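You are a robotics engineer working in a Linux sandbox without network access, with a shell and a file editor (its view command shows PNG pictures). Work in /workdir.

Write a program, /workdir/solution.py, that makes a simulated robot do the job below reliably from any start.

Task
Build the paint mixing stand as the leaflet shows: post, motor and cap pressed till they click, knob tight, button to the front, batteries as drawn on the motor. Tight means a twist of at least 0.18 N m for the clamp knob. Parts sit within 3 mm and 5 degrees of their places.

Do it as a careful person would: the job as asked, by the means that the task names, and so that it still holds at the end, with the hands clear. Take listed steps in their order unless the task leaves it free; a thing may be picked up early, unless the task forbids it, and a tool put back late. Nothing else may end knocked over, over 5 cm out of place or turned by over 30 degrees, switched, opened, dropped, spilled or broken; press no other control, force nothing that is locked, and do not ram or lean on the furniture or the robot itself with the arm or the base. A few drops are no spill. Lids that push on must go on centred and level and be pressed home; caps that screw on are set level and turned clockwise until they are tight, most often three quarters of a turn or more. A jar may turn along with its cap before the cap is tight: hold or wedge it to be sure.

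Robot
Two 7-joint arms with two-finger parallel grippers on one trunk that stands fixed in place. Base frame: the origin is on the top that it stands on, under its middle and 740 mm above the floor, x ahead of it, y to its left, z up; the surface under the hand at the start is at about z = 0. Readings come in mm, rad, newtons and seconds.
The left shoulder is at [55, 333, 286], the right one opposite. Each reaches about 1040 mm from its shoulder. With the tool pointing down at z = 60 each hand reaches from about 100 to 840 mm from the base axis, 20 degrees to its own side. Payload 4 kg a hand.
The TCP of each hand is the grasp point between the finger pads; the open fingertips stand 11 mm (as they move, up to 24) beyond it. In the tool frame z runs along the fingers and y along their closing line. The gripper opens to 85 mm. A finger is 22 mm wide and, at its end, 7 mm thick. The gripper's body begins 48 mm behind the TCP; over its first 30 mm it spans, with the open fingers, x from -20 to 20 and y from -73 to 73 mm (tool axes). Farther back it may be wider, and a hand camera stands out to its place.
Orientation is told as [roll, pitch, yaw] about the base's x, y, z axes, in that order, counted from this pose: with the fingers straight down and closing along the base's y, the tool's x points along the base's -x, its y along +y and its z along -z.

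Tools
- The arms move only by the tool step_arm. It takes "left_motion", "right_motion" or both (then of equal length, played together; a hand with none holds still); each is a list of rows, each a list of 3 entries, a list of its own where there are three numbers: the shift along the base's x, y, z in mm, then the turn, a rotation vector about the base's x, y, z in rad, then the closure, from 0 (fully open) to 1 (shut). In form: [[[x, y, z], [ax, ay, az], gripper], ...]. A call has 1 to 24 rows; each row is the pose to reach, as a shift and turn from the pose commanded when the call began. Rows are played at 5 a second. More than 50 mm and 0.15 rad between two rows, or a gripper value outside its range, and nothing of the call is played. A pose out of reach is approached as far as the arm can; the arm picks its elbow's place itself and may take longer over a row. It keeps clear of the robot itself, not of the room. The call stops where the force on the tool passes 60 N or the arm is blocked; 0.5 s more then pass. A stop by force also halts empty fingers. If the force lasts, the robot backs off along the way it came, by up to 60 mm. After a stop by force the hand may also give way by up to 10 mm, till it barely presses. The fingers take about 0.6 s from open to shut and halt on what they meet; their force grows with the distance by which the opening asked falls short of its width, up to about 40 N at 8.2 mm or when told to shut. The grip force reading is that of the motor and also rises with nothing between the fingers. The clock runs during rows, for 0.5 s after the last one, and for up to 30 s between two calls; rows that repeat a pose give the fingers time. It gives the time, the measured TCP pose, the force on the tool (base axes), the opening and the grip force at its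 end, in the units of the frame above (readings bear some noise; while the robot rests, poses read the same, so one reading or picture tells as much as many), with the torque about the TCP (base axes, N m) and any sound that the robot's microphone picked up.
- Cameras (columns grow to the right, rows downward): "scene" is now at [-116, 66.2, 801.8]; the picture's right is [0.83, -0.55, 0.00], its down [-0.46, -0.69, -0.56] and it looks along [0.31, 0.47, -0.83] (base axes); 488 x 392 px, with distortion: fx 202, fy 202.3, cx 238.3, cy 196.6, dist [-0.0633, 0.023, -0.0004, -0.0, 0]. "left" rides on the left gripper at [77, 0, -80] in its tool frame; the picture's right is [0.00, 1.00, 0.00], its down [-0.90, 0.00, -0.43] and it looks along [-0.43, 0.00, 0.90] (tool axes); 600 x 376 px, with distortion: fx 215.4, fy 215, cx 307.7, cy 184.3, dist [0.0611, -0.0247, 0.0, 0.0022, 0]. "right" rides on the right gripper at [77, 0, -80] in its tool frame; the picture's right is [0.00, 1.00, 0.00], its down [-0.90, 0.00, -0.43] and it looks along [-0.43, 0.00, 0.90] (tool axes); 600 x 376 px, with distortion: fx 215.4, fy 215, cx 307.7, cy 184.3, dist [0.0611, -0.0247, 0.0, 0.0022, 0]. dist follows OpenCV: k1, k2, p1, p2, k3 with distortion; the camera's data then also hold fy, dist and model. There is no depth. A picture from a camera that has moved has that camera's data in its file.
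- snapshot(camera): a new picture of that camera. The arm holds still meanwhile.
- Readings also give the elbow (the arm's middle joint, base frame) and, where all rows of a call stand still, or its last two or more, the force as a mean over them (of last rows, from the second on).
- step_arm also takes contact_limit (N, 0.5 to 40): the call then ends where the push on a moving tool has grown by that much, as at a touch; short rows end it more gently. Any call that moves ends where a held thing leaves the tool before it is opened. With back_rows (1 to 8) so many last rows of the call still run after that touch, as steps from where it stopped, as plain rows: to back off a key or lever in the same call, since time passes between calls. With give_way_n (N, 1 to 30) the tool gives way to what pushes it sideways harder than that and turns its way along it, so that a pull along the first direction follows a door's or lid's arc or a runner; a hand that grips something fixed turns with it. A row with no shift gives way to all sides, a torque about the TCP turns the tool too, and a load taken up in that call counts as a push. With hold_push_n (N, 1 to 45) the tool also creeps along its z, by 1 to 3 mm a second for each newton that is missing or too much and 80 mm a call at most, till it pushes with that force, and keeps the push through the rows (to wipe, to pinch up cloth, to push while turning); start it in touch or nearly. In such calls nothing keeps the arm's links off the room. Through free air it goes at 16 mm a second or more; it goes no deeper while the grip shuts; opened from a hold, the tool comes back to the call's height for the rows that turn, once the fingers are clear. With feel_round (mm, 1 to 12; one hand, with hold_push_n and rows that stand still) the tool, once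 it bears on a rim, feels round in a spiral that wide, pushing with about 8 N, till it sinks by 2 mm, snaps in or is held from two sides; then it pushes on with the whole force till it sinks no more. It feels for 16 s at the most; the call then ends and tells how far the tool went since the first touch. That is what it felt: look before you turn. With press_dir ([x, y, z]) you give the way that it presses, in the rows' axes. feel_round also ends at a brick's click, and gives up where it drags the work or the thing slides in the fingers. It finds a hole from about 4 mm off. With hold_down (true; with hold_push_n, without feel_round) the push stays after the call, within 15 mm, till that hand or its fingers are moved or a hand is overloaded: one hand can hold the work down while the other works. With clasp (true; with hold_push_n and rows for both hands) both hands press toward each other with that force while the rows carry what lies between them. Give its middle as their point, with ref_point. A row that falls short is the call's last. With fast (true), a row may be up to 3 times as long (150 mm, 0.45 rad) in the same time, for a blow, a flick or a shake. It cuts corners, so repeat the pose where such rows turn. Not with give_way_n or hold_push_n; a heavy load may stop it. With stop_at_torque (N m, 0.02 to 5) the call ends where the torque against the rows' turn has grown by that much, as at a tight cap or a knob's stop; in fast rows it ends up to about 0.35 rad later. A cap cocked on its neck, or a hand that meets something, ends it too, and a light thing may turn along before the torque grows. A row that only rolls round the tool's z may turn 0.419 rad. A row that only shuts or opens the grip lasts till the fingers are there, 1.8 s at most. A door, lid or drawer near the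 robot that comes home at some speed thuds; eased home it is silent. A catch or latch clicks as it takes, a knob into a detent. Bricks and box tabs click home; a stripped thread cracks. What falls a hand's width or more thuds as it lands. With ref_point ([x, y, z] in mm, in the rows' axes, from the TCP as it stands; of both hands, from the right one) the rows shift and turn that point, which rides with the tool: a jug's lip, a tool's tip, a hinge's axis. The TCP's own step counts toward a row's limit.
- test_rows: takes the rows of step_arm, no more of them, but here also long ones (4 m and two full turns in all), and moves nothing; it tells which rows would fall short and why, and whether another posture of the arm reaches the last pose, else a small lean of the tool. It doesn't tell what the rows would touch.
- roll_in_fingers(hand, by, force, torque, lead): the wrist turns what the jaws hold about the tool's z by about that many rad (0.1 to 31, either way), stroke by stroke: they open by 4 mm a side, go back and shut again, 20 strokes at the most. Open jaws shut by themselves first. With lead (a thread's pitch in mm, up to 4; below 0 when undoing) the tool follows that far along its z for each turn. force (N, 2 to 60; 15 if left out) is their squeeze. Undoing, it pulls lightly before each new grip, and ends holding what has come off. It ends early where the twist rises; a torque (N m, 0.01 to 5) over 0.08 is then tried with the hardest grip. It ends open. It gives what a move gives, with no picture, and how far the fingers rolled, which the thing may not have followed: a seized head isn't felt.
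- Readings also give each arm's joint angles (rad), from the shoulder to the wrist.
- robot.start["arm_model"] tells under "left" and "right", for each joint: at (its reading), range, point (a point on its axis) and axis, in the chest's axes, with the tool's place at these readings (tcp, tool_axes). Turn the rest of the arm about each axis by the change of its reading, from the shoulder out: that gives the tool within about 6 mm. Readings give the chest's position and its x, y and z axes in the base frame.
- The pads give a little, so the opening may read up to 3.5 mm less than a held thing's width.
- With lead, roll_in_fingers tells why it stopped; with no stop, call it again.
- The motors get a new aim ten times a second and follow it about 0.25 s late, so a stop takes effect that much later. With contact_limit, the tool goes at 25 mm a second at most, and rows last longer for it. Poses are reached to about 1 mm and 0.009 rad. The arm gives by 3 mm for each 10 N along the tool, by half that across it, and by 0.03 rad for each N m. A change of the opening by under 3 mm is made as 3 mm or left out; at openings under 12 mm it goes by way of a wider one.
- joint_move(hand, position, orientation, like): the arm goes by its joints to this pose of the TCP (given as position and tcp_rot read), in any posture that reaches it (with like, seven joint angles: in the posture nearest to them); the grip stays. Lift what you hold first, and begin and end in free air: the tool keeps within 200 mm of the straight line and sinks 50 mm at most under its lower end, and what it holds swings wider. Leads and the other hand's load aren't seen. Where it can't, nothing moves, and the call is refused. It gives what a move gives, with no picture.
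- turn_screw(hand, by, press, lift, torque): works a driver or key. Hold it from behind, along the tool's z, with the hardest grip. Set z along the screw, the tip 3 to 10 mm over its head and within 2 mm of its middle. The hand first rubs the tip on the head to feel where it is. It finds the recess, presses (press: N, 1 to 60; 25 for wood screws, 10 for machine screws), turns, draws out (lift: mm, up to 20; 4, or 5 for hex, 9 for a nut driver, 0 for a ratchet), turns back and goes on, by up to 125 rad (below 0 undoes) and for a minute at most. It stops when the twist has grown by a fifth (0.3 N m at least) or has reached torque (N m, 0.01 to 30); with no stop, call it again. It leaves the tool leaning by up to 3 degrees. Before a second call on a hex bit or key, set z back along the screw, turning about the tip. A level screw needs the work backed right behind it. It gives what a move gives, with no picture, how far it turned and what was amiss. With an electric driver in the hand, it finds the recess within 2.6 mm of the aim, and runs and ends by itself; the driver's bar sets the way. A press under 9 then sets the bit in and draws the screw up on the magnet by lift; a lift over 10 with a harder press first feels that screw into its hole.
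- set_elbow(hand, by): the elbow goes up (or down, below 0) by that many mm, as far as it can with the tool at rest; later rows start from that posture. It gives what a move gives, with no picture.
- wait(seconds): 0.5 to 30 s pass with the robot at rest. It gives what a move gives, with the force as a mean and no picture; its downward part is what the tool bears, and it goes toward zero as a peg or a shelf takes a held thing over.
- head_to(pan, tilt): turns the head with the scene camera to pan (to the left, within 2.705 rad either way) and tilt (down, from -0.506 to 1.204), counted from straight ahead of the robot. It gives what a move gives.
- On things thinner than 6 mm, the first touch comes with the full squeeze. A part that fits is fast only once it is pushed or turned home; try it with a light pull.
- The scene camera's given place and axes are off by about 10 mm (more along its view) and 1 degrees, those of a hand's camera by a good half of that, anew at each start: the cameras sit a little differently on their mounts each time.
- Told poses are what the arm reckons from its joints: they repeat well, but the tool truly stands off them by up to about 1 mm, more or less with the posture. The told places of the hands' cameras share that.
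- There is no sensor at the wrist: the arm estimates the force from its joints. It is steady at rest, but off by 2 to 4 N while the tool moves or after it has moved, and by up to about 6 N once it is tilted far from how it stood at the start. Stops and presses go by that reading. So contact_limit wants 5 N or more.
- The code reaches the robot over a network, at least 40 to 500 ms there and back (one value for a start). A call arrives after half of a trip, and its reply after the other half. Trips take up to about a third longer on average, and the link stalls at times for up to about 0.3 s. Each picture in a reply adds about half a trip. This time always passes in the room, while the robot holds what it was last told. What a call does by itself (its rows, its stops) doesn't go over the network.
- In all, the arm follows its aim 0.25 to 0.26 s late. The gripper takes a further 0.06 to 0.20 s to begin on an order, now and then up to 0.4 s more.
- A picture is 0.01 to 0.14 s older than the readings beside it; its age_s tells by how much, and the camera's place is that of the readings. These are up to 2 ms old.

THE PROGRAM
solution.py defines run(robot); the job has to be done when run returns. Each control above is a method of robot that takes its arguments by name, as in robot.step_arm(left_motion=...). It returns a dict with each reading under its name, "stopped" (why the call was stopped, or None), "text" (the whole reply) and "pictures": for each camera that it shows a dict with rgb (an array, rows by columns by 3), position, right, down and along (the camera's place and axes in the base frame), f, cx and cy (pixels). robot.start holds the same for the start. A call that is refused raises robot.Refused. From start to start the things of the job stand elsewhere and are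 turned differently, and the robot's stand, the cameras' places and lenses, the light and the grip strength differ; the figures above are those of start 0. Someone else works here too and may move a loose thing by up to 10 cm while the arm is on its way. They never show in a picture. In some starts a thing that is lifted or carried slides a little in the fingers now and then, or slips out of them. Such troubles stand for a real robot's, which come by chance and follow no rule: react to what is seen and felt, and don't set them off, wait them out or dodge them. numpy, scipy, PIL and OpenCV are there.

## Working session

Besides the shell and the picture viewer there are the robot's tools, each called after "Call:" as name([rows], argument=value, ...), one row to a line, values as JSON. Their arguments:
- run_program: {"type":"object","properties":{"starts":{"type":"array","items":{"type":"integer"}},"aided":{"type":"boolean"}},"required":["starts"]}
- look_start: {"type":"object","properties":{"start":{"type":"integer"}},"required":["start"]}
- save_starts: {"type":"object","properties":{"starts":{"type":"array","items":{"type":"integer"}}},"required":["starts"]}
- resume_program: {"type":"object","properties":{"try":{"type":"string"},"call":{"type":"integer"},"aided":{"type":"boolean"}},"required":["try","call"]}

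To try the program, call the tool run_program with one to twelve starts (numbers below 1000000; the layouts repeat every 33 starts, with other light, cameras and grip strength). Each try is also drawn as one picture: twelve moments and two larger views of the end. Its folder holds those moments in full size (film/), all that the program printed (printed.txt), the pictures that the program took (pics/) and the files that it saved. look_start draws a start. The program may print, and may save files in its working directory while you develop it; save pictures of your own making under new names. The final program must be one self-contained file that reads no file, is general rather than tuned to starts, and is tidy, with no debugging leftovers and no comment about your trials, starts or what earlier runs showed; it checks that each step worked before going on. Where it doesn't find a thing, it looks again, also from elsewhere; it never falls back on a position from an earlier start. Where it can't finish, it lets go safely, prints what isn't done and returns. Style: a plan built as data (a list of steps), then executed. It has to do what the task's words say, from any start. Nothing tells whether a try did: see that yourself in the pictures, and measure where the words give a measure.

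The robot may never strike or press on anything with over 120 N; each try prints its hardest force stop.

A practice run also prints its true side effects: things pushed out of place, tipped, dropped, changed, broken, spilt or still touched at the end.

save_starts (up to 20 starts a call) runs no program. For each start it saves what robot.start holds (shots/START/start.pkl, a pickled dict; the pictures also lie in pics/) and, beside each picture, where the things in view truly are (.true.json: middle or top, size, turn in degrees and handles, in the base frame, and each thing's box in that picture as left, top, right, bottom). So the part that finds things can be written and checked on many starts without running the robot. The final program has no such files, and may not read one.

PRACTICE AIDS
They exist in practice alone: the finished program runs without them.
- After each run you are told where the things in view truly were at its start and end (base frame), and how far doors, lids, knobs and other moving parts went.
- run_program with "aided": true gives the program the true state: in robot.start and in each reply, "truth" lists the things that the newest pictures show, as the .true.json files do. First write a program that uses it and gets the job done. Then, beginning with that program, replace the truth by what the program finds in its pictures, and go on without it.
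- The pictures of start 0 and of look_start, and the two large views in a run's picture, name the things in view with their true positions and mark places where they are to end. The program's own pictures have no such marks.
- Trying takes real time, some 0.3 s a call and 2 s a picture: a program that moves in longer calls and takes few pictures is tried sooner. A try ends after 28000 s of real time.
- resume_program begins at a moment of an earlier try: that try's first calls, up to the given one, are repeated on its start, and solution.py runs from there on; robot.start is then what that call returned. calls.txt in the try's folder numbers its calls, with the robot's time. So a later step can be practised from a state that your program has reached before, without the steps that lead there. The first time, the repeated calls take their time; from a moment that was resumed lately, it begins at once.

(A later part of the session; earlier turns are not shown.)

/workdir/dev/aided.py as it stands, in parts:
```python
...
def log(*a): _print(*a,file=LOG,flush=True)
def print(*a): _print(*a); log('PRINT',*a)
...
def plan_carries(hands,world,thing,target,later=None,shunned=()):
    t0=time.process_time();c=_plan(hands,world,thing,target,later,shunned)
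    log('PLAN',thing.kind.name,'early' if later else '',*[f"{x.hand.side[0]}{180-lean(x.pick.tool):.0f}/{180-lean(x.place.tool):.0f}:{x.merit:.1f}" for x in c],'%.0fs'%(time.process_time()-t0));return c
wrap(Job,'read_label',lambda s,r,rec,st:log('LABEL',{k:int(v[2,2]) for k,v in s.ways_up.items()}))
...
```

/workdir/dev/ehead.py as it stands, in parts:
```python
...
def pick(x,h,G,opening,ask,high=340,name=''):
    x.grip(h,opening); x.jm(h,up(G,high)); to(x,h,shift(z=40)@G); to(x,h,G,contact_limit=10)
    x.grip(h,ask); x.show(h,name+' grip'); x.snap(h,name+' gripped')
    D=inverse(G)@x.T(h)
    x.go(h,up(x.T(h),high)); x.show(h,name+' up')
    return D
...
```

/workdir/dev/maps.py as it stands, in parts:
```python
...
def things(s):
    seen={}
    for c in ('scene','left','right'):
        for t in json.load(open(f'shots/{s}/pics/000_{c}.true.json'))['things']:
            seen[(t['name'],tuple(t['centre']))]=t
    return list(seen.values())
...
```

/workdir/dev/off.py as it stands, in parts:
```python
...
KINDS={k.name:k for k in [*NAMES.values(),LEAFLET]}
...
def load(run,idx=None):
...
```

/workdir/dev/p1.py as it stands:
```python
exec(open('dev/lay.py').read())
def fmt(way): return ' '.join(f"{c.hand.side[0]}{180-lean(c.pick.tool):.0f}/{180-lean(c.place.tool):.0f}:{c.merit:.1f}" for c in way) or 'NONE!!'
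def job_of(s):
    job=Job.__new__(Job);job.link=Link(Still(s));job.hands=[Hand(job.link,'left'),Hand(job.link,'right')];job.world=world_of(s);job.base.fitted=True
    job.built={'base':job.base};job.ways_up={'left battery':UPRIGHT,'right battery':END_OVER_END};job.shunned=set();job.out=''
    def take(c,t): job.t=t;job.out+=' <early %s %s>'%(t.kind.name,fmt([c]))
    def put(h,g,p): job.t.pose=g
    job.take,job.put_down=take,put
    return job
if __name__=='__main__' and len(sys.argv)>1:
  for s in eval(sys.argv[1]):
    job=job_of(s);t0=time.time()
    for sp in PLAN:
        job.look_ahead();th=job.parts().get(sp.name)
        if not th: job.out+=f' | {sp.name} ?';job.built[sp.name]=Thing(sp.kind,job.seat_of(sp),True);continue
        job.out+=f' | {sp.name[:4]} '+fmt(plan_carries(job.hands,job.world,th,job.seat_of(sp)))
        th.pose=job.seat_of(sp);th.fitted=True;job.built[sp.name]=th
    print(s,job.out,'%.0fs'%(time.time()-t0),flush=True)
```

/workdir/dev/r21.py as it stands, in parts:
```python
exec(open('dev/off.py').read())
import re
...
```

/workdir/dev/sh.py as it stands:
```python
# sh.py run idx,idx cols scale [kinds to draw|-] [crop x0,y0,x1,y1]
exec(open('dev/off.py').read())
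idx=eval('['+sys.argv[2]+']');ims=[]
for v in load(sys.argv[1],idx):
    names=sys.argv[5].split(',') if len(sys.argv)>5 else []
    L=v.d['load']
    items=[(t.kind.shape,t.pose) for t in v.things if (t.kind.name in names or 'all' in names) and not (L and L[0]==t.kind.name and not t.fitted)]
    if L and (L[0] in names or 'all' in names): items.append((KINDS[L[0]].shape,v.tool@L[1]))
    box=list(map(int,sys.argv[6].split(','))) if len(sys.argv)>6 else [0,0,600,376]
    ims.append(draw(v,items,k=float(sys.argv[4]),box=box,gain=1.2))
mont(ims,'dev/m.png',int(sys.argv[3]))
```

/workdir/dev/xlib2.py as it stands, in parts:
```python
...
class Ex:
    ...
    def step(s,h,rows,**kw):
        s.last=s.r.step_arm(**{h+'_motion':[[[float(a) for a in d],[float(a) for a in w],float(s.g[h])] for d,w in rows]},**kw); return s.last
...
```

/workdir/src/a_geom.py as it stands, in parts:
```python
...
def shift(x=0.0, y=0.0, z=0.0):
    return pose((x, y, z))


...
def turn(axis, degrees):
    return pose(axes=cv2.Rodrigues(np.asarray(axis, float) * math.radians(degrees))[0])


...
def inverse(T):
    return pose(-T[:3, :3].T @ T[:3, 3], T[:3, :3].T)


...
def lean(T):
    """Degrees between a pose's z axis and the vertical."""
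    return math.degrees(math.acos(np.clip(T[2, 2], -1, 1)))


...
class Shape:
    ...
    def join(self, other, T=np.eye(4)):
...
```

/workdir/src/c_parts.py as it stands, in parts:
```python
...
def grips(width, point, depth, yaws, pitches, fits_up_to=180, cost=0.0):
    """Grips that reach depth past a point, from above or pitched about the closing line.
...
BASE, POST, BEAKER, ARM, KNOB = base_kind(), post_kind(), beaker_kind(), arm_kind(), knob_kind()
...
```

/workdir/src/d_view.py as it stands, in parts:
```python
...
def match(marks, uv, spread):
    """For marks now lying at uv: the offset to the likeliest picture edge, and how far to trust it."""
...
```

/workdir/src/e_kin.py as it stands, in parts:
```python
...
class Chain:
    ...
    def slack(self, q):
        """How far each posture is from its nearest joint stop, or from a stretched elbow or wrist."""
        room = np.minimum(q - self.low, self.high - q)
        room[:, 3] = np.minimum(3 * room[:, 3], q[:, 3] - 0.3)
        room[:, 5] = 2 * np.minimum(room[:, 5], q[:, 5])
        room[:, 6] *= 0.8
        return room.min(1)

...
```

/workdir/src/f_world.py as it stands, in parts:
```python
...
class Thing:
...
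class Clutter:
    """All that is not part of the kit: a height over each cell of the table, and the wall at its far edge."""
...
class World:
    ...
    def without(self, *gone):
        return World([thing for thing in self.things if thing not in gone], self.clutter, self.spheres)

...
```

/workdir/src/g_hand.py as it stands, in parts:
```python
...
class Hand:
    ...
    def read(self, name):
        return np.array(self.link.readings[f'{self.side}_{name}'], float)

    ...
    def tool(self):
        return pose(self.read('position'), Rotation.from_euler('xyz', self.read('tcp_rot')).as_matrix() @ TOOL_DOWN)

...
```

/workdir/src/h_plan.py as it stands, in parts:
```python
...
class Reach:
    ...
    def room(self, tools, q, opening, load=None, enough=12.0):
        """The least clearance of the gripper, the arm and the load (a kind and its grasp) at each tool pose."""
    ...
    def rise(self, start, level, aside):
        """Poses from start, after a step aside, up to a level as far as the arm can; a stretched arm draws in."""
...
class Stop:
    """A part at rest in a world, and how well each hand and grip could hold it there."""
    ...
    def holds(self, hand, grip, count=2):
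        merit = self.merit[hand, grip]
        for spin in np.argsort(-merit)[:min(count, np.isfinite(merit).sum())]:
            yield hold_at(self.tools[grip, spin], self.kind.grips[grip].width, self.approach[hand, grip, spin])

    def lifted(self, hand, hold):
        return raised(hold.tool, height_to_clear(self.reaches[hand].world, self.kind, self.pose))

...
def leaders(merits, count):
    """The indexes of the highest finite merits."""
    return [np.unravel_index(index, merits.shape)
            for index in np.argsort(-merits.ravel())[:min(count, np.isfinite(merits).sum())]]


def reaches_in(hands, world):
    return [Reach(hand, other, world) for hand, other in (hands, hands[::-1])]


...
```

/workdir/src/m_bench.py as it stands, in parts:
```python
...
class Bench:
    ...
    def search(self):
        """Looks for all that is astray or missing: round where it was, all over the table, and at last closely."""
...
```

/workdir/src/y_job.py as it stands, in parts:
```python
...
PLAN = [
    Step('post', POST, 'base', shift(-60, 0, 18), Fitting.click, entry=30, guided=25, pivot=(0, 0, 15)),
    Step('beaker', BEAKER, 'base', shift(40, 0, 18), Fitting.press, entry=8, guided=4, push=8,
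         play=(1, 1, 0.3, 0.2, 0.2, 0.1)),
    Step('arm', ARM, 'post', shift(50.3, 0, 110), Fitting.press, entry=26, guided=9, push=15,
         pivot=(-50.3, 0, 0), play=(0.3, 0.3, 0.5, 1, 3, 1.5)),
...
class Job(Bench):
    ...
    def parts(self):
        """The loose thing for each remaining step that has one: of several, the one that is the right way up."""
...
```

```bash
cd /workdir && grep -h -B1 "left the tool" runs/0*/log.txt | grep -v "^PRINT\|^--" | cut -c1-150 | head -30; grep -c "left the tool" runs/02[0134]*/log.txt | grep -v ":0"; echo; for d in runs/02[0-4]_start*; do echo -n "$(basename $d) "; sed -n '/^PLAN beaker/,/enter beaker/p' $d/log.txt | awk '/^#/ && / w 5[4-9]\.[0-9] [5-9]|w 5[4-9]\.[0-9] 1[0-9]/' | python -c "
import sys,re
print(*[re.search(r'\[(.*?)\]',l)[1].split()[2].split('.')[0] for l in sys.stdin])"; done; python dev/sh.py 024_start54 29,30 2 1.3
```

```text
  [43] HELD arm [189.2 210.2  40.1] y-87.3 l0.2 0.73 0.73 slid [-0.4  0.3  0.8] [-0.2 -0.1  0. ] TRUE [188.0, 209.0, 41.0] -87.0 0 31.0
#199 t392 step_ r 14  [189.  209.9 222.5] [ -0.1   0.  -87.3] F [-1.1  1.6 -0.8] w 22.0 0.1 heard: thud stopped in row 6 (right hand): the held thing 
  approach arm proud 68.5 off [-100.6  -26.9]
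#276 t743 step_ l 2  [157.8 370.4  66.5] [   0.2  -29.8 -158.4] F [-0.1 -0.6  2.2] w 13.7 36.8
#277 t744 step_ l 3  [158.4 370.6  96.6] [   0.2  -29.8 -158.4] F [-1.8 -1.6 -0.1] w 0.0 29.6 stopped in row 3 (left hand): the held thing left the to
#315 t827 step_ l 3 {'contact_limit': 9} [150.4 438.   26.4] [  0.3 -45.1 -95.7] F [-0.7 -0.2  1.5] w 27.2 0.0
#316 t828 step_ l 2  [150.2 437.8  26.3] [  0.3 -45.1 -95.7] F [-0.2 -0.3  1.3] w 0.0 27.0 stopped in row 2 (left hand): the held thing left the tool;
#116 t307 step_ r 2  [397.6  13.3  72.1] [ -0.1   0.1 166.1] F [ 0.3 -1.7  0.7] w 56.7 8.9
#117 t309 step_ r 3  [398.   13.1 102. ] [ -0.2   0.1 166.1] F [-0.1 -0.8 -1.5] w 54.9 0.1 stopped in row 3 (right hand): the held thing left the tool
  [92] HELD motor [ 456.  -165.4   80.8] y0.2 l0.2 0.82 0.82 slid [-0.1  0.2  0.5] [-0.1 -0.1 -0.1] TRUE [456.0, -166.0, 81.0] 0.0 0 30.0
#345 t984 step_ r 21  [ 455.4 -164.6  220.8] [  0.2   0.3 -89.9] F [-1.4 -1.3  1.1] w 22.4 0.1 stopped in row 4 (right hand): the held thing left the 
#300 t877 step_ r 2  [ 350.5 -104.3   72.5] [ -0.4  15.  115.6] F [-1.4 -1.8  0.5] w 13.6 38.6
#301 t879 step_ r 3  [ 350.8 -104.4  102.6] [ -0.4  15.  115.5] F [-0.7 -2.1 -0.5] w 0.0 31.2 stopped in row 3 (right hand): the held thing left the t
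#251 t761 step_ l 2  [334.2 614.6  92.5] [  0.   0. -30.] F [ 1.2 -0.8  0.1] w 42.1 39.7
#252 t763 step_ l 3  [336.1 617.2 127. ] [  0.5   0.  -30. ] F [-0.2 -2.3 -0.7] w 22.1 0.0 stopped in row 3 (left hand): the held thing left the tool;
  [94] HELD battery [255.4 244.9  55.1] y164.5 l0.5 0.88 0.84 0.64 0.87 0.87 slid [ 0.3 -0.  -0. ] [ 0.1 -0.1 -0.1] TRUE [255.0, 245.0, 55.0] -36.0 1 
#333 t936 step_ l 9  [260.3 243.1 206.2] [ -0.3 -14.6 164.5] F [ 0.8 -1.  -1.2] w 0.0 32.4 stopped in row 4 (left hand): the held thing left the tool;
  [76] HELD motor [186.1 292.7  80.8] y-59.9 l0.7 0.26 0.23 0.26 0.27 0.29 slid [0.4 0.3 0.9] [ 0.   0.9 -1.7] TRUE [187.0, 292.0, 53.0] -62.0 9 -1.0
#283 t834 step_ r 19  [184.6 292.4 127.3] [   0.2   -0.2 -151.7] F [ 1.2 -0.1  0.5] w 22.4 0.1 stopped in row 1 (right hand): the held thing left the 
#361 t1041 step_ l 2  [254.3 -54.1  92.4] [   0.2    0.  -150.1] F [-1.1  0.2  2.6] w 42.2 49.1
#362 t1043 step_ l 3  [255.8 -55.5 126.8] [   0.9    0.  -150.1] F [-1.5 -0.9  0.4] w 21.8 0.1 stopped in row 3 (left hand): the held thing left the t
  [120] HELD battery [426.2 133.   54.8] y-130.3 l0.2 0.58 0.56 0.62 0.59 0.64 slid [ 0.6 -0.2  0.6] [0.1 0.1 0. ] TRUE [425.0, 134.0, 27.0] -111.0 1 
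#426 t1189 step_ l 18  [430.  137.9 100.8] [   0.1  -15.3 -130.2] F [-1.4 -1.7  0.5] w 0.0 39.7 stopped in row 1 (left hand): the held thing left the 
  [27] HELD post [371.7 344.6  98.9] y-175.8 l0.2 0.88 0.85 0.64 0.88 0.88 slid [ 0.1  0.5 -0.6] [0.4 0.1 0.1] TRUE [371.0, 345.0, 98.0] -86.0 0 30.0
#85 t248 step_ l 13  [372.3 345.1 253.1] [   0.2    0.3 -175.7] F [ 0.8 -2.9 -1.4] w 0.0 31.9 stopped in row 4 (left hand): the held thing left the to
  [36] HELD arm [137.2 204.5  18.8] y-129.8 l6.8 0.19 0.21 0.22 0.18 0.42 2nd 0.45 slid [ 2.3  0.2 21.8] [-0.3 -6.9 -1.8] TRUE [137.0, 203.0, 10.0] -1
#125 t326 step_ r 17  [136.7 204.3  59.3] [   0.1    0.2 -131.6] F [0.4 1.  1.1] w 22.1 0.2 stopped in row 1 (right hand): the held thing left the too
  [29] HELD beaker [184.2 270.4  63.6] y-107.9 l0.7 0.68 0.67 0.76 0.68 0.80 slid [-2.  -0.1  5.5] [-0.   0.6  0. ] TRUE [185.0, 271.0, 68.0] 156.0 0 
#92 t235 step_ r 10  [271.2 367.3 124. ] [   0.1   14.1 -106.3] F [-1.5 -0.9  1. ] w 53.5 0.1 stopped in row 8 (right hand): the held thing left the t
#94 t238 step_ r 5  [266.1 349.7 197.4] [   0.1   14.2 -106.2] F [-1.   0.5 -0.7] w 71.8 0.0
runs/020_start9/log.txt:2
runs/021_start33/log.txt:4
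runs/021_start40/log.txt:6
runs/023_start47/log.txt:2
runs/024_start51/log.txt:2
runs/024_start53/log.txt:2
runs/024_start55/log.txt:2

020_start12 72 102 381 119 133 133 132 105 100 93 90
020_start15 72 102 382 121 134 132 134 105 101 94 90
020_start2 72 102 375 120 133 134 133 105 102 94 90
020_start3 71 102 376 120 133 133 133 106 102 93 90
020_start4 72 102 256 120 133 134 133 106 102 94 90
020_start9 72 101 376 133 133 133 104 89
021_start12 71 101 381 120 133 133 132 105 101 92 89
021_start33 75 105 390 125 137 138 137 108 105 97 96
021_start38 76 106 391 403 393 406 394 124 138 137 137 110 105 97 93
021_start39 72 102 376 120 133 133 133 111 105 97 92
021_start40 72 102 120 133 132 133 105 101 93 90
021_start41 75 105 387 123 137 138 138 110 106 98 96
022_start34 71 101 119 133 132 105 101 93 89
022_start35 72 102 376 120 134 133 134 105 101 93 90
022_start36 72 102 375 122 135 135 135 106 102 94 90
022_start37 71 102 382 120 133 133 133 104 101 93 89
022_start42 71 101 374 119 133 133 132 104 100 92 89
022_start43 72 101 375 120 133 134 134 105 100 93 90
023_start44 76 104 264 389 299 125 138 137 138 108 106 97 94
023_start45 72 100 382 119 133 133 132 106 102 93 89
023_start46 71 101 375 119 132 132 132 105 101 93 90
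023_start47 71 102 382 120 133 133 134 110 106 98 96
023_start48 71 101 278 309 119 133 133 132 105 101 93 89
023_start49 72 102 327 330 316 120 134 134 134 106 101 93 90
023_start50 76 105 370 123 136 136 137 108 110 101 96
024_start51 76 105 94 124 121 134 135 134 109 104 96 94
024_start52 71 101 283 299 120 133 133 134 105 94
024_start53 75 105 385 124 137 137 137 112 108 100 95
024_start54 71 101 282 299 120 133 133
024_start55 71 101 375 120 134 134 134 106 101 92 89
024_start56 71 102 196 119 133 132 132 105 101 93 89
024_start57 72 102 376 119 133 133 133 104 101 93 89
024_start58 71 101 375 119 133 133 133 104 100 92 89
```

View /workdir/dev/m.png

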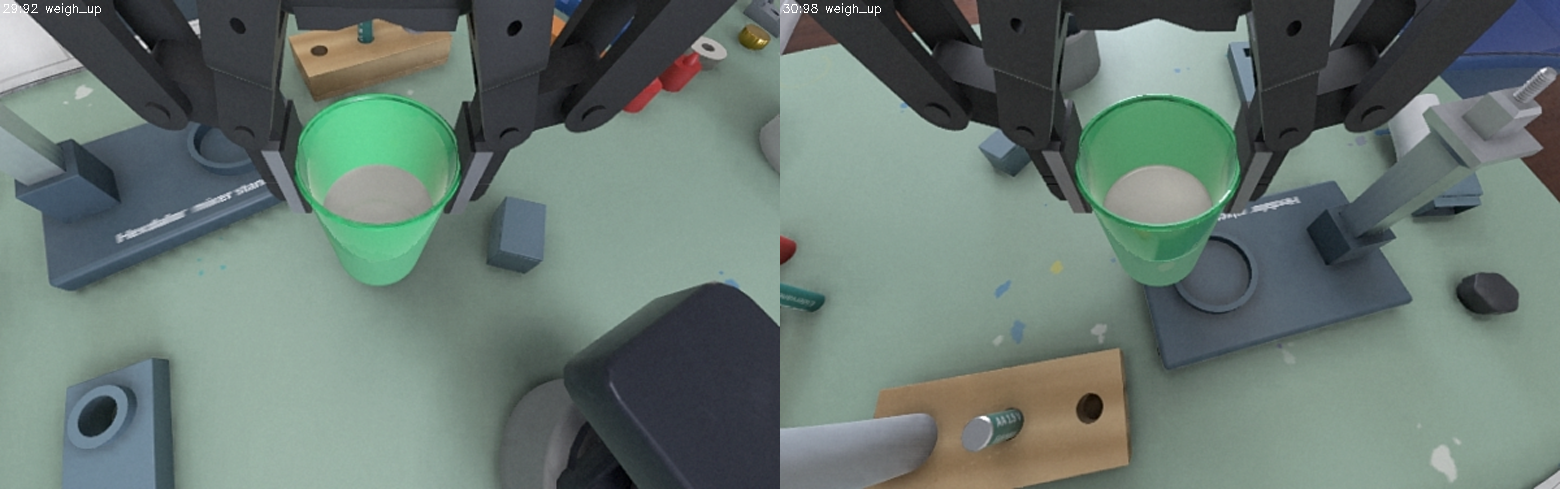

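```bash
cd /workdir && for s in 024_start53 024_start55 021_start33 021_start40 020_start9; do grep -B3 "^#.*left the tool" runs/$s/log.txt | cut -c1-135; echo; done; python - <<'E'
import glob,re,collections
H=collections.Counter();ex=[]
for f in glob.glob('runs/02[0134]_start*/log.txt'):
    L=open(f).read().split('\n')
    for i,l in enumerate(L):
        m=re.match(r'#\d+ t\d+ step_ .* w (\S+) (\S+)',l)
        if not m: continue
        w,F=float(m[1]),float(m[2])
        held=i+1<len(L) and 'HELD' in L[i+1]
        if held: H['held',L[i+1].split()[2],'F<3' if F<3 else 'F<6' if F<6 else 'ok']+=1
        if 0.7<F<6: ex.append((f[5:16],l[:120]))
print(sorted(H.items()));print(len(ex),*ex[:12],sep='\n')
E
```

```text
#206 t609 step_ l 2  [201.8 462.9  96.2] [ -0.1 -15.  178.8] F [0.  0.7 1.9] w 42.0 42.8
#207 t610 step_ l 3  [201.5 463.1 126.3] [ -0.1 -15.  178.8] F [ 0.3  0.7 -0.5] w 38.1 42.9
  [57] HELD motor [206.1 463.1  54.2] y-89.5 l0.7 0.18 0.37 0.33 0.21 0.47 2nd 0.87 slid [16.1 -0.1 24. ] [-0.3 -0.7 -1.7] TRUE [205.0,
#209 t614 step_ l 20  [326.2 504.9 196.9] [  0.3 -13.8 -97.7] F [-0.4 -0.2  0.4] w 22.4 0.1 stopped in row 16 (left hand): the held thi

#298 t781 step_ l 2  [129.9 -82.   31.7] [  0.    0.  112.3] F [ 0.3 -0.1  0.7] w 26.4 44.1
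#299 t782 step_ l 3  [130.  -82.5  62.3] [  0.    0.  112.3] F [ 1.  -0.2  0. ] w 26.4 44.0
  [79] HELD cap [130.4 -83.7  43.1] y112.3 l1.4 0.86 0.78 0.45 0.89 0.89 slid [ 0.7  0.1 -0.6] [-0.   1.4  0. ] TRUE [131.0, -83.0, 43.
#301 t786 step_ l 18  [212.4 -24.1 319.7] [ -0.1  -0.3 102.9] F [-0.2 -0.8  0. ] w 6.8 0.0 heard: thud stopped in row 12 (left hand): t

  [71] SEE motor [334.3 614.   51. ] y59.9 l0.0 0.90/93 0.90/93 TRUE [335.0, 613.0, 51.0] 60.0 0 0.0
#250 t760 step_ l 3 {'contact_limit': 9} [334.2 614.6  92.2] [ -0.1   0.  -30. ] F [ 1.3 -1.  -0.1] w 55.9 0.1
#251 t761 step_ l 2  [334.2 614.6  92.5] [  0.   0. -30.] F [ 1.2 -0.8  0.1] w 42.1 39.7
#252 t763 step_ l 3  [336.1 617.2 127. ] [  0.5   0.  -30. ] F [-0.2 -2.3 -0.7] w 22.1 0.0 stopped in row 3 (left hand): the held thing
--
#330 t933 step_ l 2  [260.8 242.6  66.9] [ -0.3 -15.  164.5] F [ 0.6 -1.9  1.1] w 13.5 39.8
#331 t935 step_ l 3  [261.2 242.9  96.6] [ -0.3 -15.  164.5] F [ 0.1 -0.2 -1.7] w 13.5 40.1
  [94] HELD battery [255.4 244.9  55.1] y164.5 l0.5 0.88 0.84 0.64 0.87 0.87 slid [ 0.3 -0.  -0. ] [ 0.1 -0.1 -0.1] TRUE [255.0, 245.0,
#333 t936 step_ l 9  [260.3 243.1 206.2] [ -0.3 -14.6 164.5] F [ 0.8 -1.  -1.2] w 0.0 32.4 stopped in row 4 (left hand): the held thing

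#280 t832 step_ r 2  [185.1 292.6  91.8] [  -0.2   -0.3 -151.7] F [-1.2 -0.2  3. ] w 42.2 49.1
#281 t833 step_ r 3  [185.3 292.4 123.2] [  -0.2   -0.3 -151.6] F [ 1.5 -0.4 -2.3] w 40.1 2.1
  [76] HELD motor [186.1 292.7  80.8] y-59.9 l0.7 0.26 0.23 0.26 0.27 0.29 slid [0.4 0.3 0.9] [ 0.   0.9 -1.7] TRUE [187.0, 292.0, 53.0
#283 t834 step_ r 19  [184.6 292.4 127.3] [   0.2   -0.2 -151.7] F [ 1.2 -0.1  0.5] w 22.4 0.1 stopped in row 1 (right hand): the held 
--
  [102] SEE motor [254.8 -54.   51. ] y-60.2 l0.0 0.83/118 0.82/118 TRUE [254.0, -54.0, 51.0] -60.0 0 0.0
#360 t1040 step_ l 3 {'contact_limit': 9} [254.3 -54.1  92.2] [   0.2    0.  -150.1] F [-1.2  0.2  2. ] w 55.8 0.1
#361 t1041 step_ l 2  [254.3 -54.1  92.4] [   0.2    0.  -150.1] F [-1.1  0.2  2.6] w 42.2 49.1
#362 t1043 step_ l 3  [255.8 -55.5 126.8] [   0.9    0.  -150.1] F [-1.5 -0.9  0.4] w 21.8 0.1 stopped in row 3 (left hand): the held t
--
#423 t1186 step_ l 2  [429.4 137.2  66.9] [   0.1  -15.3 -130.3] F [ 0.7 -2.   1.7] w 13.6 48.7
#424 t1188 step_ l 3  [430.3 137.5  97. ] [   0.1  -15.3 -130.3] F [-1.7 -2.  -0.1] w 13.6 0.2
  [120] HELD battery [426.2 133.   54.8] y-130.3 l0.2 0.58 0.56 0.62 0.59 0.64 slid [ 0.6 -0.2  0.6] [0.1 0.1 0. ] TRUE [425.0, 134.0, 
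#426 t1189 step_ l 18  [430.  137.9 100.8] [   0.1  -15.3 -130.2] F [-1.4 -1.7  0.5] w 0.0 39.7 stopped in row 1 (left hand): the held 

  [81] SEE battery [ 353.7 -109.9   31. ] y115.7 l180.0 0.73/14 0.73/14 TRUE [354.0, -109.0, 31.0] -111.0 180 6.0
#299 t876 step_ r 3 {'contact_limit': 9} [ 350.8 -104.4   72.4] [  0.1  14.9 115.7] F [-1.7 -1.8  0.8] w 27.6 0.1
#300 t877 step_ r 2  [ 350.5 -104.3   72.5] [ -0.4  15.  115.6] F [-1.4 -1.8  0.5] w 13.6 38.6
#301 t879 step_ r 3  [ 350.8 -104.4  102.6] [ -0.4  15.  115.5] F [-0.7 -2.1 -0.5] w 0.0 31.2 stopped in row 3 (right hand): the held t

[(('held', 'arm', 'F<3'), 1), (('held', 'arm', 'ok'), 116), (('held', 'battery', 'F<3'), 1), (('held', 'battery', 'ok'), 237), (('held', 'beaker', 'F<6'), 12), (('held', 'beaker', 'ok'), 95), (('held', 'cap', 'F<3'), 1), (('held', 'cap', 'ok'), 107), (('held', 'knob', 'ok'), 124), (('held', 'motor', 'F<3'), 1), (('held', 'motor', 'ok'), 164), (('held', 'post', 'ok'), 117), (('held', 'whisk', 'ok'), 101)]
31
('024_start52', '#108 t315 step_ r 5  [299.3 106.6 134. ] [  0.    0.3 165.3] F [-0.6 -0.4 -2.2] w 56.9 5.0')
('024_start52', '#110 t318 step_ r 6  [294.8  85.1 110.7] [  2.4   1.1 164.9] F [-0.4 -1.2 -0.8] w 56.9 4.8')
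('024_start52', '#112 t320 step_ r 3  [294.8  84.5 105.6] [  2.4   1.1 164.9] F [0.6 0.5 0.2] w 56.9 5.2')
('024_start52', "#113 t323 step_ r 6 {'contact_limit': 6} [295.   84.5  98.5] [  2.4   1.1 164.9] F [-0.7  2.  -0.8] w 56.9 4.9")
('024_start52', "#114 t324 step_ r 4 {'contact_limit': 6} [295.5  84.8  94.7] [  2.3   1.1 164.9] F [2.1 1.7 2.8] w 56.9 5.9")
('020_start9/', '#95 t255 step_ r 3  [398.   13.5 101.9] [  0.2   0.1 158.9] F [ 0.8 -1.  -2.6] w 56.3 5.5')
('020_start9/', '#97 t260 step_ r 16  [291.7 -25.5 376.2] [ -0.2   0.4 168.9] F [ 0.1 -1.4 -1.1] w 56.3 5.4')
('020_start9/', '#98 t264 step_ r 16  [293.6  85.2 119.2] [   0.3    0.5 -179.8] F [-0.1 -1.5  0.1] w 56.3 4.9')
('020_start9/', '#99 t265 step_ r 3  [294.4  85.4 133.8] [   0.3    0.5 -179.9] F [-0.1 -1.6 -1.1] w 56.3 5.0')
('020_start9/', '#100 t267 step_ r 4  [294.2  45.  133. ] [  0.3   0.5 179.6] F [ 1.7 -1.1 -1. ] w 56.3 5.1')
('020_start9/', '#102 t269 step_ r 5  [293.8 107.5 133.1] [  0.4   0.5 179.6] F [ 0.7 -2.9 -2.5] w 56.3 5.5')
('020_start9/', '#104 t272 step_ r 6  [295.8  84.1 104.7] [   0.4    0.5 -179.8] F [ 0.4 -1.  -0.9] w 56.3 5.4')
```

```bash
cd /workdir && cat src/b_body.py src/e_kin.py; grep -l "plan_carries" dev/*.py; ls runs/024_start56/film
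```

```text
# ----------------------------------------------------------------------------
# The robot's own body
# ----------------------------------------------------------------------------

FULL_OPENING = 85.0
WRIST_BEHIND = 309.5
LINK_RADIUS = 60.0


def fingertip(opening):
    """How far the fingertips stand beyond the TCP."""
    return math.sqrt(57.49 ** 2 - (opening / 2 - 5.7) ** 2) - 33


def finger_link(start, end, thick, wide):
    """A bar between two points of the tool's y-z plane."""
    dy, dz = np.subtract(end, start)
    T = shift(0, *start) @ turn(X, -math.degrees(math.atan2(dy, dz)))
    return Solid(wide, thick, -3, math.hypot(dy, dz) + 3, T=T)


@functools.lru_cache(maxsize=None)
def gripper(opening):
    """The gripper's solids in the tool frame: pads, links and body."""
    half, tip = opening / 2, fingertip(opening)
    swing = math.radians(33.2) - math.atan2(half - 5.7, tip + 33)
    knuckle = np.array([30.6 + 31.7 * math.cos(swing), -83.5 + 31.7 * math.sin(swing)])
    heel, spur = np.array([half + 7, tip - 44]), np.array([half + 25.5, tip - 50])
    pads, links = [], []
    for side in (1, -1):
        pads += [Solid(22, 7, tip - 37.5, tip, y=side * (half + 3.5)),
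                 Solid(15, 5.5, tip - 40, tip - 7, y=side * (half + 9.75))]
        bars = [((12.7, -77), heel, 12, 39), (heel, spur, 11, 27), (spur + (0, 2), knuckle, 13, 27),
                ((30.6, -83), knuckle, 12, 14)]
        links += [finger_link(np.multiply(a, (side, 1)), np.multiply(b, (side, 1)), *size) for a, b, *size in bars]
    body = [Solid(36, 56, -80, -48), Solid(64, 84, -99, -76, corner=25), rod(76, -200, -99),
            rod(92, -WRIST_BEHIND, -200), Solid(26, 34, -120, -80, x=-44), Solid(30, 36, -112, -82, x=81),
            Solid(40, 24, -128, -102, x=55), Solid(50, 94, -162, -140, x=60)]
    return pads, links, body


@functools.lru_cache(maxsize=None)
def gripper_cloud(opening):
    skins = [(solid.skin(spacing), margin)
             for solids, spacing, margin in zip(gripper(opening), (6, 11, 17), (0.0, 2.0, 6.0)) for solid in solids]
    return Cloud(np.concatenate([skin for skin, _ in skins]),
                 np.concatenate([np.full(len(skin), margin) for skin, margin in skins]))


HAND_SPHERES = np.array([[0, 0, -5, 55], [0, 0, -70, 75], [75, 0, -100, 32], [50, 0, -150, 58], [0, 0, -150, 45],
                         [0, 0, -205, 52], [0, 0, -260, 52]], float)

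TRUNK = ([rod(100, 0, 235, 60, y) for y in (330, -330)]
         + [rod(112, 0, 60), Solid(190, 66, 60, 112, x=-38, corner=15),
            Solid(56, 44, 0, 700, T=shift(-10, 0, 100) @ turn(Y, -7)), rod(190, 730, 880, x=-100)])
SHOULDERS = [rod(146, 235, 340, 60, y) for y in (330, -330)]
# ----------------------------------------------------------------------------
# The arms' kinematics
# ----------------------------------------------------------------------------

class Chain:
    """One arm's joints, for many postures at a time."""

    def __init__(self, model, chest):
        self.at = np.array(model['at'], float)
        self.low, self.high = np.array(model['range'], float).T
        self.points = apply(chest, model['point'])
        self.axes = unit(np.array(model['axis'], float)) @ chest[:3, :3].T
        axes = Rotation.from_matrix(np.array(model['tool_axes'], float).T).as_matrix()
        self.tool = chest @ pose(model['tcp'], axes)
        self.cross = np.array([np.cross(np.eye(3), axis) for axis in self.axes])
        self.shoulder = self.points[1]
        self.roll_sense = np.sign(self.axes[6] @ self.tool[:3, 2])

    def forward(self, q):
        """The tool's poses, and each joint's point and axis."""
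        R, t = np.tile(np.eye(3), (len(q), 1, 1)), np.zeros((len(q), 3))
        points, axes = [], []
        for angle, point, axis, K in zip((q - self.at).T, self.points, self.axes, self.cross):
            points.append(R @ point + t)
            axes.append(R @ axis)
            R = R @ (np.eye(3) + np.sin(angle)[:, None, None] * K + (1 - np.cos(angle))[:, None, None] * (K @ K))
            t = points[-1] - R @ point
        T = np.tile(np.eye(4), (len(q), 1, 1))
        T[:, :3, :3], T[:, :3, 3] = R @ self.tool[:3, :3], R @ self.tool[:3, 3] + t
        return T, np.stack(points, 1), np.stack(axes, 1)

    def solve(self, goals, q, rounds=4):
        """The postures nearest to q that reach the goals, and whether they do."""
        for k in range(rounds + 1):
            T, points, axes = self.forward(q)
            twist = Rotation.from_matrix(goals[:, :3, :3] @ T[:, :3, :3].transpose(0, 2, 1)).as_rotvec()
            error = np.c_[(goals[:, :3, 3] - T[:, :3, 3]) / 300, twist]
            if k == rounds:
                return q, np.linalg.norm(error, axis=1) < 6e-3
            J = np.concatenate([np.cross(axes, T[:, None, :3, 3] - points) / 300, axes], 2)
            step = (J @ np.linalg.solve(J.transpose(0, 2, 1) @ J + 2e-4 * np.eye(6), error[..., None]))[..., 0]
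            q = q + step / np.maximum(1, np.abs(step).max(1, keepdims=True) / 0.5)

    def postures(self, goals):
        """Elbow-up postures that reach the goals, and whether they do."""
        wrist = wrist_of(goals) - self.shoulder
        upper, fore = (np.linalg.norm(self.points[k + 2] - self.points[k]) for k in (1, 3))
        far = np.linalg.norm(wrist, axis=1)
        q = np.zeros((len(goals), 7))
        q[:, 3] = np.arccos(np.clip((far ** 2 - upper ** 2 - fore ** 2) / (2 * upper * fore), -0.99, 0.99))
        q[:, 1] = np.arccos(wrist[:, 2] / far) - np.arctan2(fore * np.sin(q[:, 3]), upper + fore * np.cos(q[:, 3]))
        q[:, 0] = np.arctan2(wrist[:, 1], wrist[:, 0]) * np.sign(self.axes[0][2])
        _, _, axes = self.forward(q)
        forearm = axes[:, 4] * self.roll_sense
        q[:, 5] = np.arccos(np.clip(np.einsum('ij,ij->i', forearm, goals[:, :3, 2]), -1, 1))
        q[:, 4] = angle_about(axes[:, 4], axes[:, 5], np.cross(forearm, goals[:, :3, 2]))
        T, _, axes = self.forward(q)
        q[:, 6] = angle_about(axes[:, 6], T[:, :3, 0], goals[:, :3, 0])
        q, reached = self.solve(goals, q)
        q[:, 6] = (q[:, 6] + math.pi) % (2 * math.pi) - math.pi
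        return q, reached

    def slack(self, q):
        """How far each posture is from its nearest joint stop, or from a stretched elbow or wrist."""
        room = np.minimum(q - self.low, self.high - q)
        room[:, 3] = np.minimum(3 * room[:, 3], q[:, 3] - 0.3)
        room[:, 5] = 2 * np.minimum(room[:, 5], q[:, 5])
        room[:, 6] *= 0.8
        return room.min(1)

    def links(self, q):
        """Centres of spheres that cover the upper arm and the forearm."""
        _, points, _ = self.forward(q)
        shoulder, elbow, wrist = (points[:, [k]] for k in (1, 3, 5))
        share = np.linspace(0, 1, 7)[1:, None]
        return np.concatenate([shoulder + share * (elbow - shoulder), elbow + share * (wrist - elbow)], 1)

    def spheres(self, q, with_hand=True):
        """Rows of centre and radius that cover the arm in one posture."""
        links = self.links(q[None])[0]
        hand = apply(self.forward(q[None])[0][0], HAND_SPHERES[:, :3])
        arm = np.c_[links, np.full(len(links), LINK_RADIUS)]
        return np.r_[arm, np.c_[hand, HAND_SPHERES[:, 3]]] if with_hand else arm


def wrist_of(tools):
    return tools[..., :3, 3] - tools[..., :3, 2] * WRIST_BEHIND


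def angle_about(axis, a, b):
    return np.arctan2(np.einsum('ij,ij->i', axis, np.cross(a, b)), np.einsum('ij,ij->i', a, b))


def tool_pose(position, yaw=0.0, pitch=0.0, roll=0.0):
    return shift(*position) @ turn(Z, yaw) @ turn(Y, pitch) @ turn(X, roll) @ pose(axes=TOOL_DOWN)
dev/aided.py
dev/p1.py
dev/q6.py
00_0s.png
01_30s.png
02_61s.png
03_132s.png
04_175s.png
05_219s.png
06_280s.png
07_377s.png
08_490s.png
09_746s.png
10_971s.png
11_1149s.png
```

View /workdir/runs/024_start56/film.png

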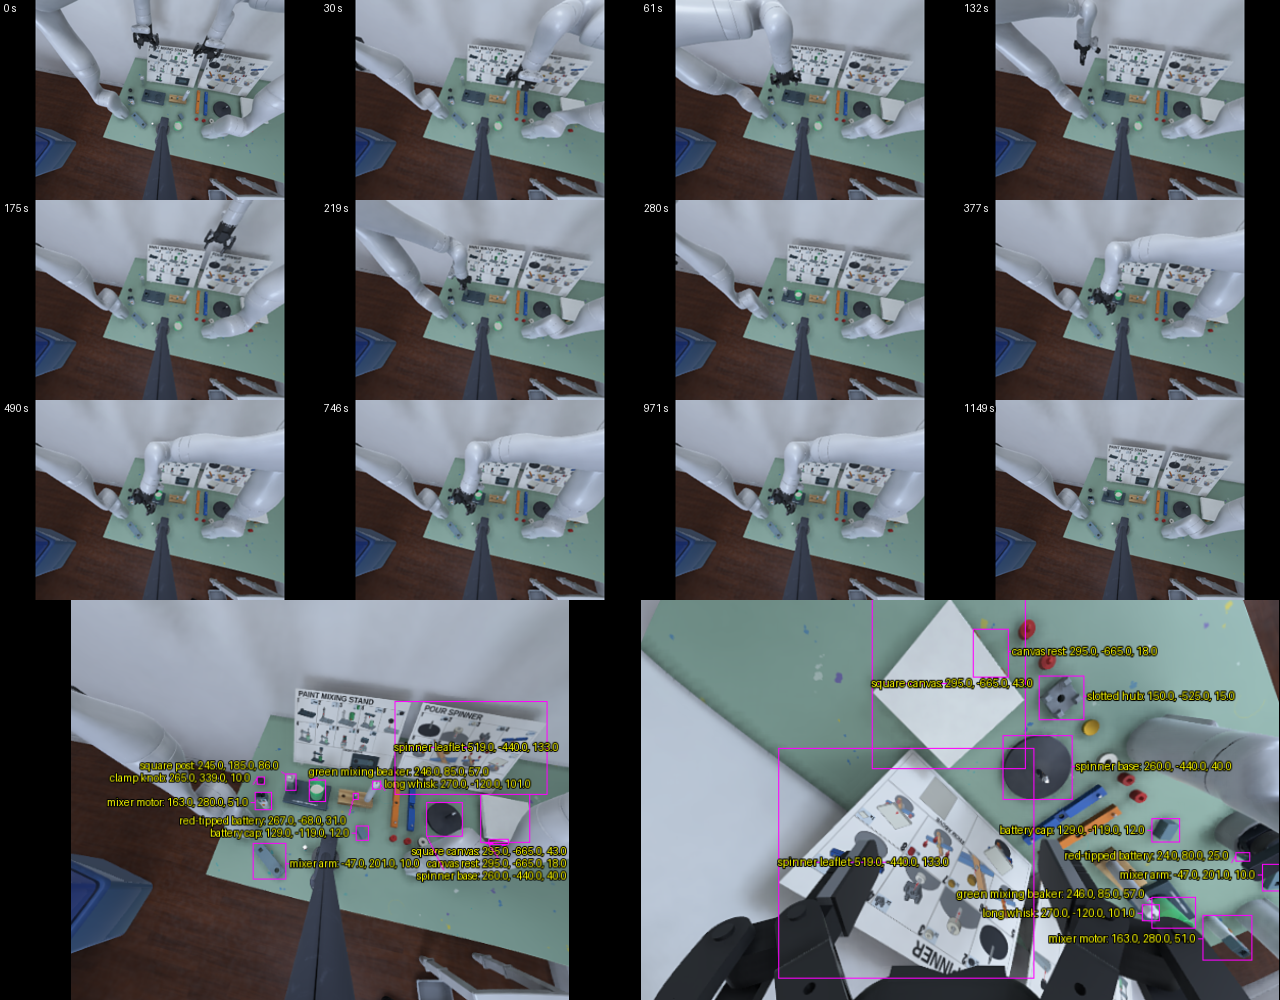

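```bash
cd /workdir && cat dev/q6.py | head -40; grep -n "WORLD\|PLAN" runs/024_start56/log.txt | sed -n 1,12p | cut -c1-700; python -c "
import pickle;s=pickle.load(open('shots/1/start.pkl','rb'));print(s['arm_model']['left']['range'])"
```

```text
exec(open('dev/p1.py').read().replace("__name__=='__main__'","0"))
job=job_of(1)
for sp in PLAN[:-2]:
    th=job.parts()[sp.name];th.pose=job.seat_of(sp);th.fitted=True;job.built[sp.name]=th
sp=PLAN[-2];th=job.parts()[sp.name];print(th.pose,job.seat_of(sp))
R=reaches_in(job.hands,job.world.without(th))
print(Stop(R,BATTERY,th.pose,True).best,Stop(R,BATTERY,job.seat_of(sp),True).best)
print(fmt(plan_carries(job.hands,job.world,th,job.seat_of(sp))))
35:WORLD base [245.  125.3  24. ] y-90.0 l0.0 | leaflet [496.9  20.1 131.3] y-87.2 l0.0 | holder [266.7 -72.1  74. ] y-86.3 l0.0 | arm [ 31.4 190.3  10.2] y-122.1 l0.0 | motor [163.7 281.   51. ] y-76.5 l0.0 | beaker [ 43.7 -99.2  39. ] y4.1 l0.0 | post [344.7 241.4  68. ] y20.3 l0.0 | cap [ 129.  -117.8   12.2] y40.3 l0.0 | knob [264.3 339.2   9.5] y-2.7 l0.0 | whisk [ 269.8 -119.1  101. ] y-84.4 l0.0 | battery [23.3 80.1 25. ] y0.9 l0.0 | battery [266.4 -66.9  31. ] y-84.3 l180.0 | cpu 52
38:PLAN post  l0/0:3.1 0s
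74:PLAN beaker  l0/0:3.2 1s
103:PLAN arm  r0/0:2.8 0s
122:WORLD base [245.9 124.8  24. ] y-90.1 l0.0 | leaflet [496.9  20.1 131.3] y-87.2 l0.0 | holder [266.7 -72.1  74. ] y-86.3 l0.0 | motor [163.7 281.   51. ] y-76.5 l0.0 | beaker [245.8  84.8  57. ] y-90.1 l0.0 | post [246.  184.6  86.5] y-90.0 l0.4 | cap [ 129.  -117.8   12.2] y40.3 l0.0 | knob [264.3 339.2   9.5] y-2.7 l0.0 | whisk [ 269.8 -119.1  101. ] y-84.4 l0.0 | battery [23.3 80.1 25. ] y0.9 l0.0 | battery [266.4 -66.9  31. ] y-84.3 l180.0 | arm [-46.8 201.6  10.2] y-124.4 l0.0 | cpu 64
123:PLAN arm  40s
124:PLAN arm  42s
133:WORLD base [245.9 124.8  24. ] y-90.1 l0.0 | leaflet [496.9  20.1 131.3] y-87.2 l0.0 | holder [266.7 -72.1  74. ] y-86.3 l0.0 | motor [163.7 281.   51. ] y-76.5 l0.0 | beaker [245.8  84.8  57. ] y-90.1 l0.0 | post [246.  184.6  86.5] y-90.0 l0.4 | cap [ 129.  -117.8   12.2] y40.3 l0.0 | knob [264.3 339.2   9.5] y-2.7 l0.0 | whisk [ 269.8 -119.1  101. ] y-84.4 l0.0 | battery [23.3 80.1 25. ] y0.9 l0.0 | battery [266.4 -66.9  31. ] y-84.3 l180.0 | arm [-47.9 201.6  10.2] y-124.3 l0.0 | cpu 146
134:PLAN arm  39s
135:PLAN arm  39s
146:WORLD base [245.9 124.8  24. ] y-90.1 l0.0 | leaflet [496.9  20.1 131.3] y-87.2 l0.0 | holder [266.7 -72.1  74. ] y-86.3 l0.0 | motor [163.7 281.   51. ] y-76.5 l0.0 | beaker [245.8  84.8  57. ] y-90.1 l0.0 | post [246.  184.6  86.5] y-90.0 l0.4 | cap [ 129.  -117.8   12.2] y40.3 l0.0 | knob [264.3 339.2   9.5] y-2.7 l0.0 | whisk [ 269.8 -119.1  101. ] y-84.4 l0.0 | battery [23.3 80.1 25. ] y0.9 l0.0 | battery [266.4 -66.9  31. ] y-84.3 l180.0 | arm [-47.8 201.6  10.2] y-124.4 l0.0 | cpu 226
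147:PLAN arm  37s
[[-3.05433, 3.05433], [-2.19911, 2.19911], [-3.05433, 3.05433], [0.03491, 2.53073], [-3.05433, 3.05433], [-2.04204, 2.04204], [-3.05433, 3.05433]]
```

```bash
cd /workdir && cat > dev/ck.py <<'E'
exec(open('dev/off.py').read())
class FakeRobot:
    Refused=RuntimeError
    def __init__(s,st): s.start=dict(_st);s.start['arm_model']=st['model']
def from_ck(run,step):
    st=pickle.load(open(f"runs/{run}/ck_{step.replace(' ','_')}.pkl",'rb'))
    job=Job(FakeRobot(st))
    job.world=World([Thing(KINDS[k],T,f) for k,T,f in st['things']],Clutter(*st['clutter']))
    job.built={k:job.world.things[i] for k,i in st['built'].items()};job.ways_up=st['ways']
    return job
def step_of(n): return next(s for s in PLAN if s.name==n)
def fmt(c): return ' '.join(f"{x.hand.side[0]}{180-lean(x.pick.tool):.0f}/{180-lean(x.place.tool):.0f}:{x.merit:.1f}" for x in c)
E
cat > dev/s1.py <<'E'
exec(open('dev/ck.py').read())
job=from_ck('024_start56','arm');th=job.parts()['arm']
th.pose=shift(-47,201.6)@turn(Z,-124.4)@ARM.rests[0]
R=reaches_in(job.hands,job.world.without(th))
s=Stop(R,ARM,th.pose,True)
for h,k in leaders(s.best,12):
    hold=next(s.holds(h,k));q,sl=R[h].slack(hold.tool[None])
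    print(h,k,'%.1f'%s.best[h,k],hold.tool[:3,3],hold.tool[:3,2],q[0],sl,R[h].room(hold.tool[None],q,hold.opening,enough=40))
    L=s.lifted(h,hold);t,qq=R[h].rise(L,470,(0,0));print('    rise to',t[-1,:3,3],R[h].room(t,qq,42,(ARM,inverse(ARM.grips[k].tool)),40).round(0)[::3])
E
python dev/s1.py; cat src/f_world.py
```

```text
0 22 2.3 [-43.92 206.1   28.73] [ 0.28  0.41 -0.87] [ 2.22  0.7  -0.    2.3  -0.03  0.67 -0.01] [0.7] [14.79]
    rise to [-43.92 206.1  388.73] [23. 22. 18. 14. 11.  8.  5.  2.]
0 37 2.3 [-60.41 182.02  28.4 ] [ 0.15  0.21 -0.97] [ 2.22  0.57 -0.    2.43 -0.03  0.4  -0.02] [0.29] [15.62]
    rise to [-60.41 182.02 448.4 ] [ 38.  39.  37.  34.  26.  23.  23.   1. -36.]
0 8 2.2 [-54.09 191.25  28.73] [ 0.28  0.41 -0.87] [ 2.21  0.71 -0.    2.24 -0.03  0.72 -0.01] [0.84] [4.]
    rise to [-54.09 191.25 388.73] [17. 17. 16. 12.  7.  3. -1. -5.]
0 9 2.1 [-50.24 196.87  28.4 ] [ 0.15  0.21 -0.97] [ 2.23  0.57 -0.    2.49 -0.04  0.35 -0.02] [0.12] [15.62]
    rise to [-50.24 196.87 448.4 ] [ 40.  40.  40.  40.  26.  23.  23.   8. -22.]
0 65 2.0 [-70.58 167.16  28.4 ] [ 0.15  0.21 -0.97] [ 2.22  0.58 -0.    2.38 -0.03  0.44 -0.02] [0.46] [15.62]
    rise to [-70.58 167.16 448.4 ] [ 24.  29.  26.  24.  22.  21.  19.  -2. -46.]
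0 50 1.8 [-33.75 220.95  28.73] [ 0.28  0.41 -0.87] [ 2.22  0.69 -0.    2.36 -0.04  0.62 -0.01] [0.53] [14.79]
    rise to [-33.75 220.95 388.73] [29. 26. 23. 21. 18. 16. 14. 13.]
0 93 1.5 [-80.75 152.31  28.4 ] [ 0.15  0.21 -0.97] [ 2.22  0.6  -0.    2.32 -0.02  0.49 -0.02] [0.63] [7.98]
    rise to [-80.75 152.31 448.4 ] [ 12.  21.  18.  15.  12.  10.   8.  -2. -47.]
0 78 1.2 [-23.58 235.81  28.73] [ 0.28  0.41 -0.87] [ 2.22  0.69 -0.    2.41 -0.04  0.56 -0.01] [0.35] [14.79]
    rise to [-23.58 235.81 388.73] [37. 34. 32. 31. 26. 23. 23. 24.]
1 34 0.7 [-67.62 171.49  25.5 ] [ 0.4   0.58 -0.71] [ 2.23  0.9  -0.    1.99  1.62  0.74 -2.78] [0.22] [3.05]
    rise to [-67.62 171.49 460.5 ] [  7.  10.  11.  13.   9.   8.   8.   4.  -0. -15.]
# ----------------------------------------------------------------------------
# What stands on the table
# ----------------------------------------------------------------------------

CELL = 10.0
GRID_LOW, GRID_HIGH = np.array([-80.0, -520.0]), np.array([720.0, 800.0])
TALLEST, NEAREST_WALL = 275.0, 645.0


@dataclass
class Joint:
    """How a fitted thing sits on its parent: at a seat, with some play (mm, degrees) about a pivot of its own."""
    parent: 'Thing'
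    seat: np.ndarray
    pivot: np.ndarray
    play: tuple


@dataclass(eq=False)
class Thing:
    kind: Kind
    pose: np.ndarray
    fitted: bool = False
    joint: Joint = None

    @property
    def middle(self):
        return apply(self.pose, self.kind.middle)

    def hulls(self):
        return [apply(self.pose, solid.skin(10)) for solid in self.kind.solids]


class Clutter:
    """All that is not part of the kit: a height over each cell of the table, and the wall at its far edge."""

    def __init__(self, heights, bare):
        self.heights, self.bare = heights, bare
        rows = np.flatnonzero(ndimage.binary_opening(bare).any(1))
        self.wall = max(GRID_LOW[0] + CELL * (rows.max(initial=0) + 1), NEAREST_WALL)
        levels = (np.arange(45) + 0.5) * CELL
        filled = levels < heights[..., None]
        away = ndimage.distance_transform_edt(~filled) - 0.5 if filled.any() else np.full(filled.shape, 99.0)
        self.field = (away * CELL).astype(np.float32)

    @staticmethod
    def cells():
        lines = [np.arange(low + CELL / 2, high, CELL) for low, high in zip(GRID_LOW, GRID_HIGH)]
        return np.stack(np.meshgrid(*lines, indexing='ij'), -1)

    @classmethod
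    def unknown(cls):
        shape = cls.cells().shape[:2]
        return cls(np.full(shape, TALLEST), np.zeros(shape, bool))

    def distance(self, points):
        index = (points - np.r_[GRID_LOW, 0]) / CELL - 0.5
        above = np.maximum(points[:, 2] - CELL * self.field.shape[2], 0)
        away = ndimage.map_coordinates(self.field, index.T, order=1, mode='nearest') + above
        return np.minimum(away, self.wall - points[:, 0])


@dataclass
class World:
    things: list
    clutter: Clutter
    spheres: np.ndarray = field(default_factory=lambda: np.zeros((0, 4)))

    def without(self, *gone):
        return World([thing for thing in self.things if thing not in gone], self.clutter, self.spheres)

    def plus(self, *more):
        return World(self.things + list(more), self.clutter, self.spheres)

    def among(self, spheres):
        return World(self.things, self.clutter, spheres)

    def distance(self, points, enough, trunk=TRUNK + SHOULDERS):
        """How far points are from everything, exact up to enough; the table's height is known best."""
        least = np.minimum(self.clutter.distance(points), 2.5 * points[:, 2])
        bodies = [(thing.middle, thing.kind.radius, thing.pose, thing.kind.solids) for thing in self.things]
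        bodies += [(solid.pose[:3, 3], np.linalg.norm(solid.half), np.eye(4), [solid]) for solid in trunk]
        square = np.einsum('ij,ij->i', points, points)
        for middle, radius, T, solids in bodies:
            near = np.flatnonzero(square - 2 * points @ middle + middle @ middle < (radius + enough) ** 2)
            if len(near):
                least[near] = np.minimum(least[near], distance_to(solids, apply(inverse(T), points[near])))
        for *middle, radius in self.spheres:
            away = np.sqrt(np.maximum(square - 2 * points @ middle + np.dot(middle, middle), 0))
            least = np.minimum(least, away - radius)
        return least

    def free_spots(self, count):
        """Places on the bare table that lie farthest from all things, and apart from each other."""
        cells = Clutter.cells()
        room = ndimage.distance_transform_edt(self.clutter.bare) * CELL
        points = np.c_[cells.reshape(-1, 2), np.zeros(room.size)]
        for thing in self.things:
            outline = apply(thing.pose, thing.kind.skin)[::3, :2]
            room = np.minimum(room, cKDTree(outline).query(points[:, :2])[0].reshape(room.shape))
        room = np.minimum(room, distance_to(TRUNK, points + 20 * Z).reshape(room.shape) - 25)
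        merit = np.where(room > 38, np.minimum(room, 100) - 0.15 * np.abs(cells[..., 0] - 270), -np.inf)
        merit[(cells[..., 0] < 130) | (cells[..., 0] > 480) | (cells[..., 1] < -220)] = -np.inf
        spots = []
        while len(spots) < count and np.isfinite(merit.max()):
            best = np.unravel_index(np.argmax(merit), merit.shape)
            spots.append(cells[best])
            merit[np.linalg.norm(cells - cells[best], axis=-1) < 70] = -np.inf
        return spots
```

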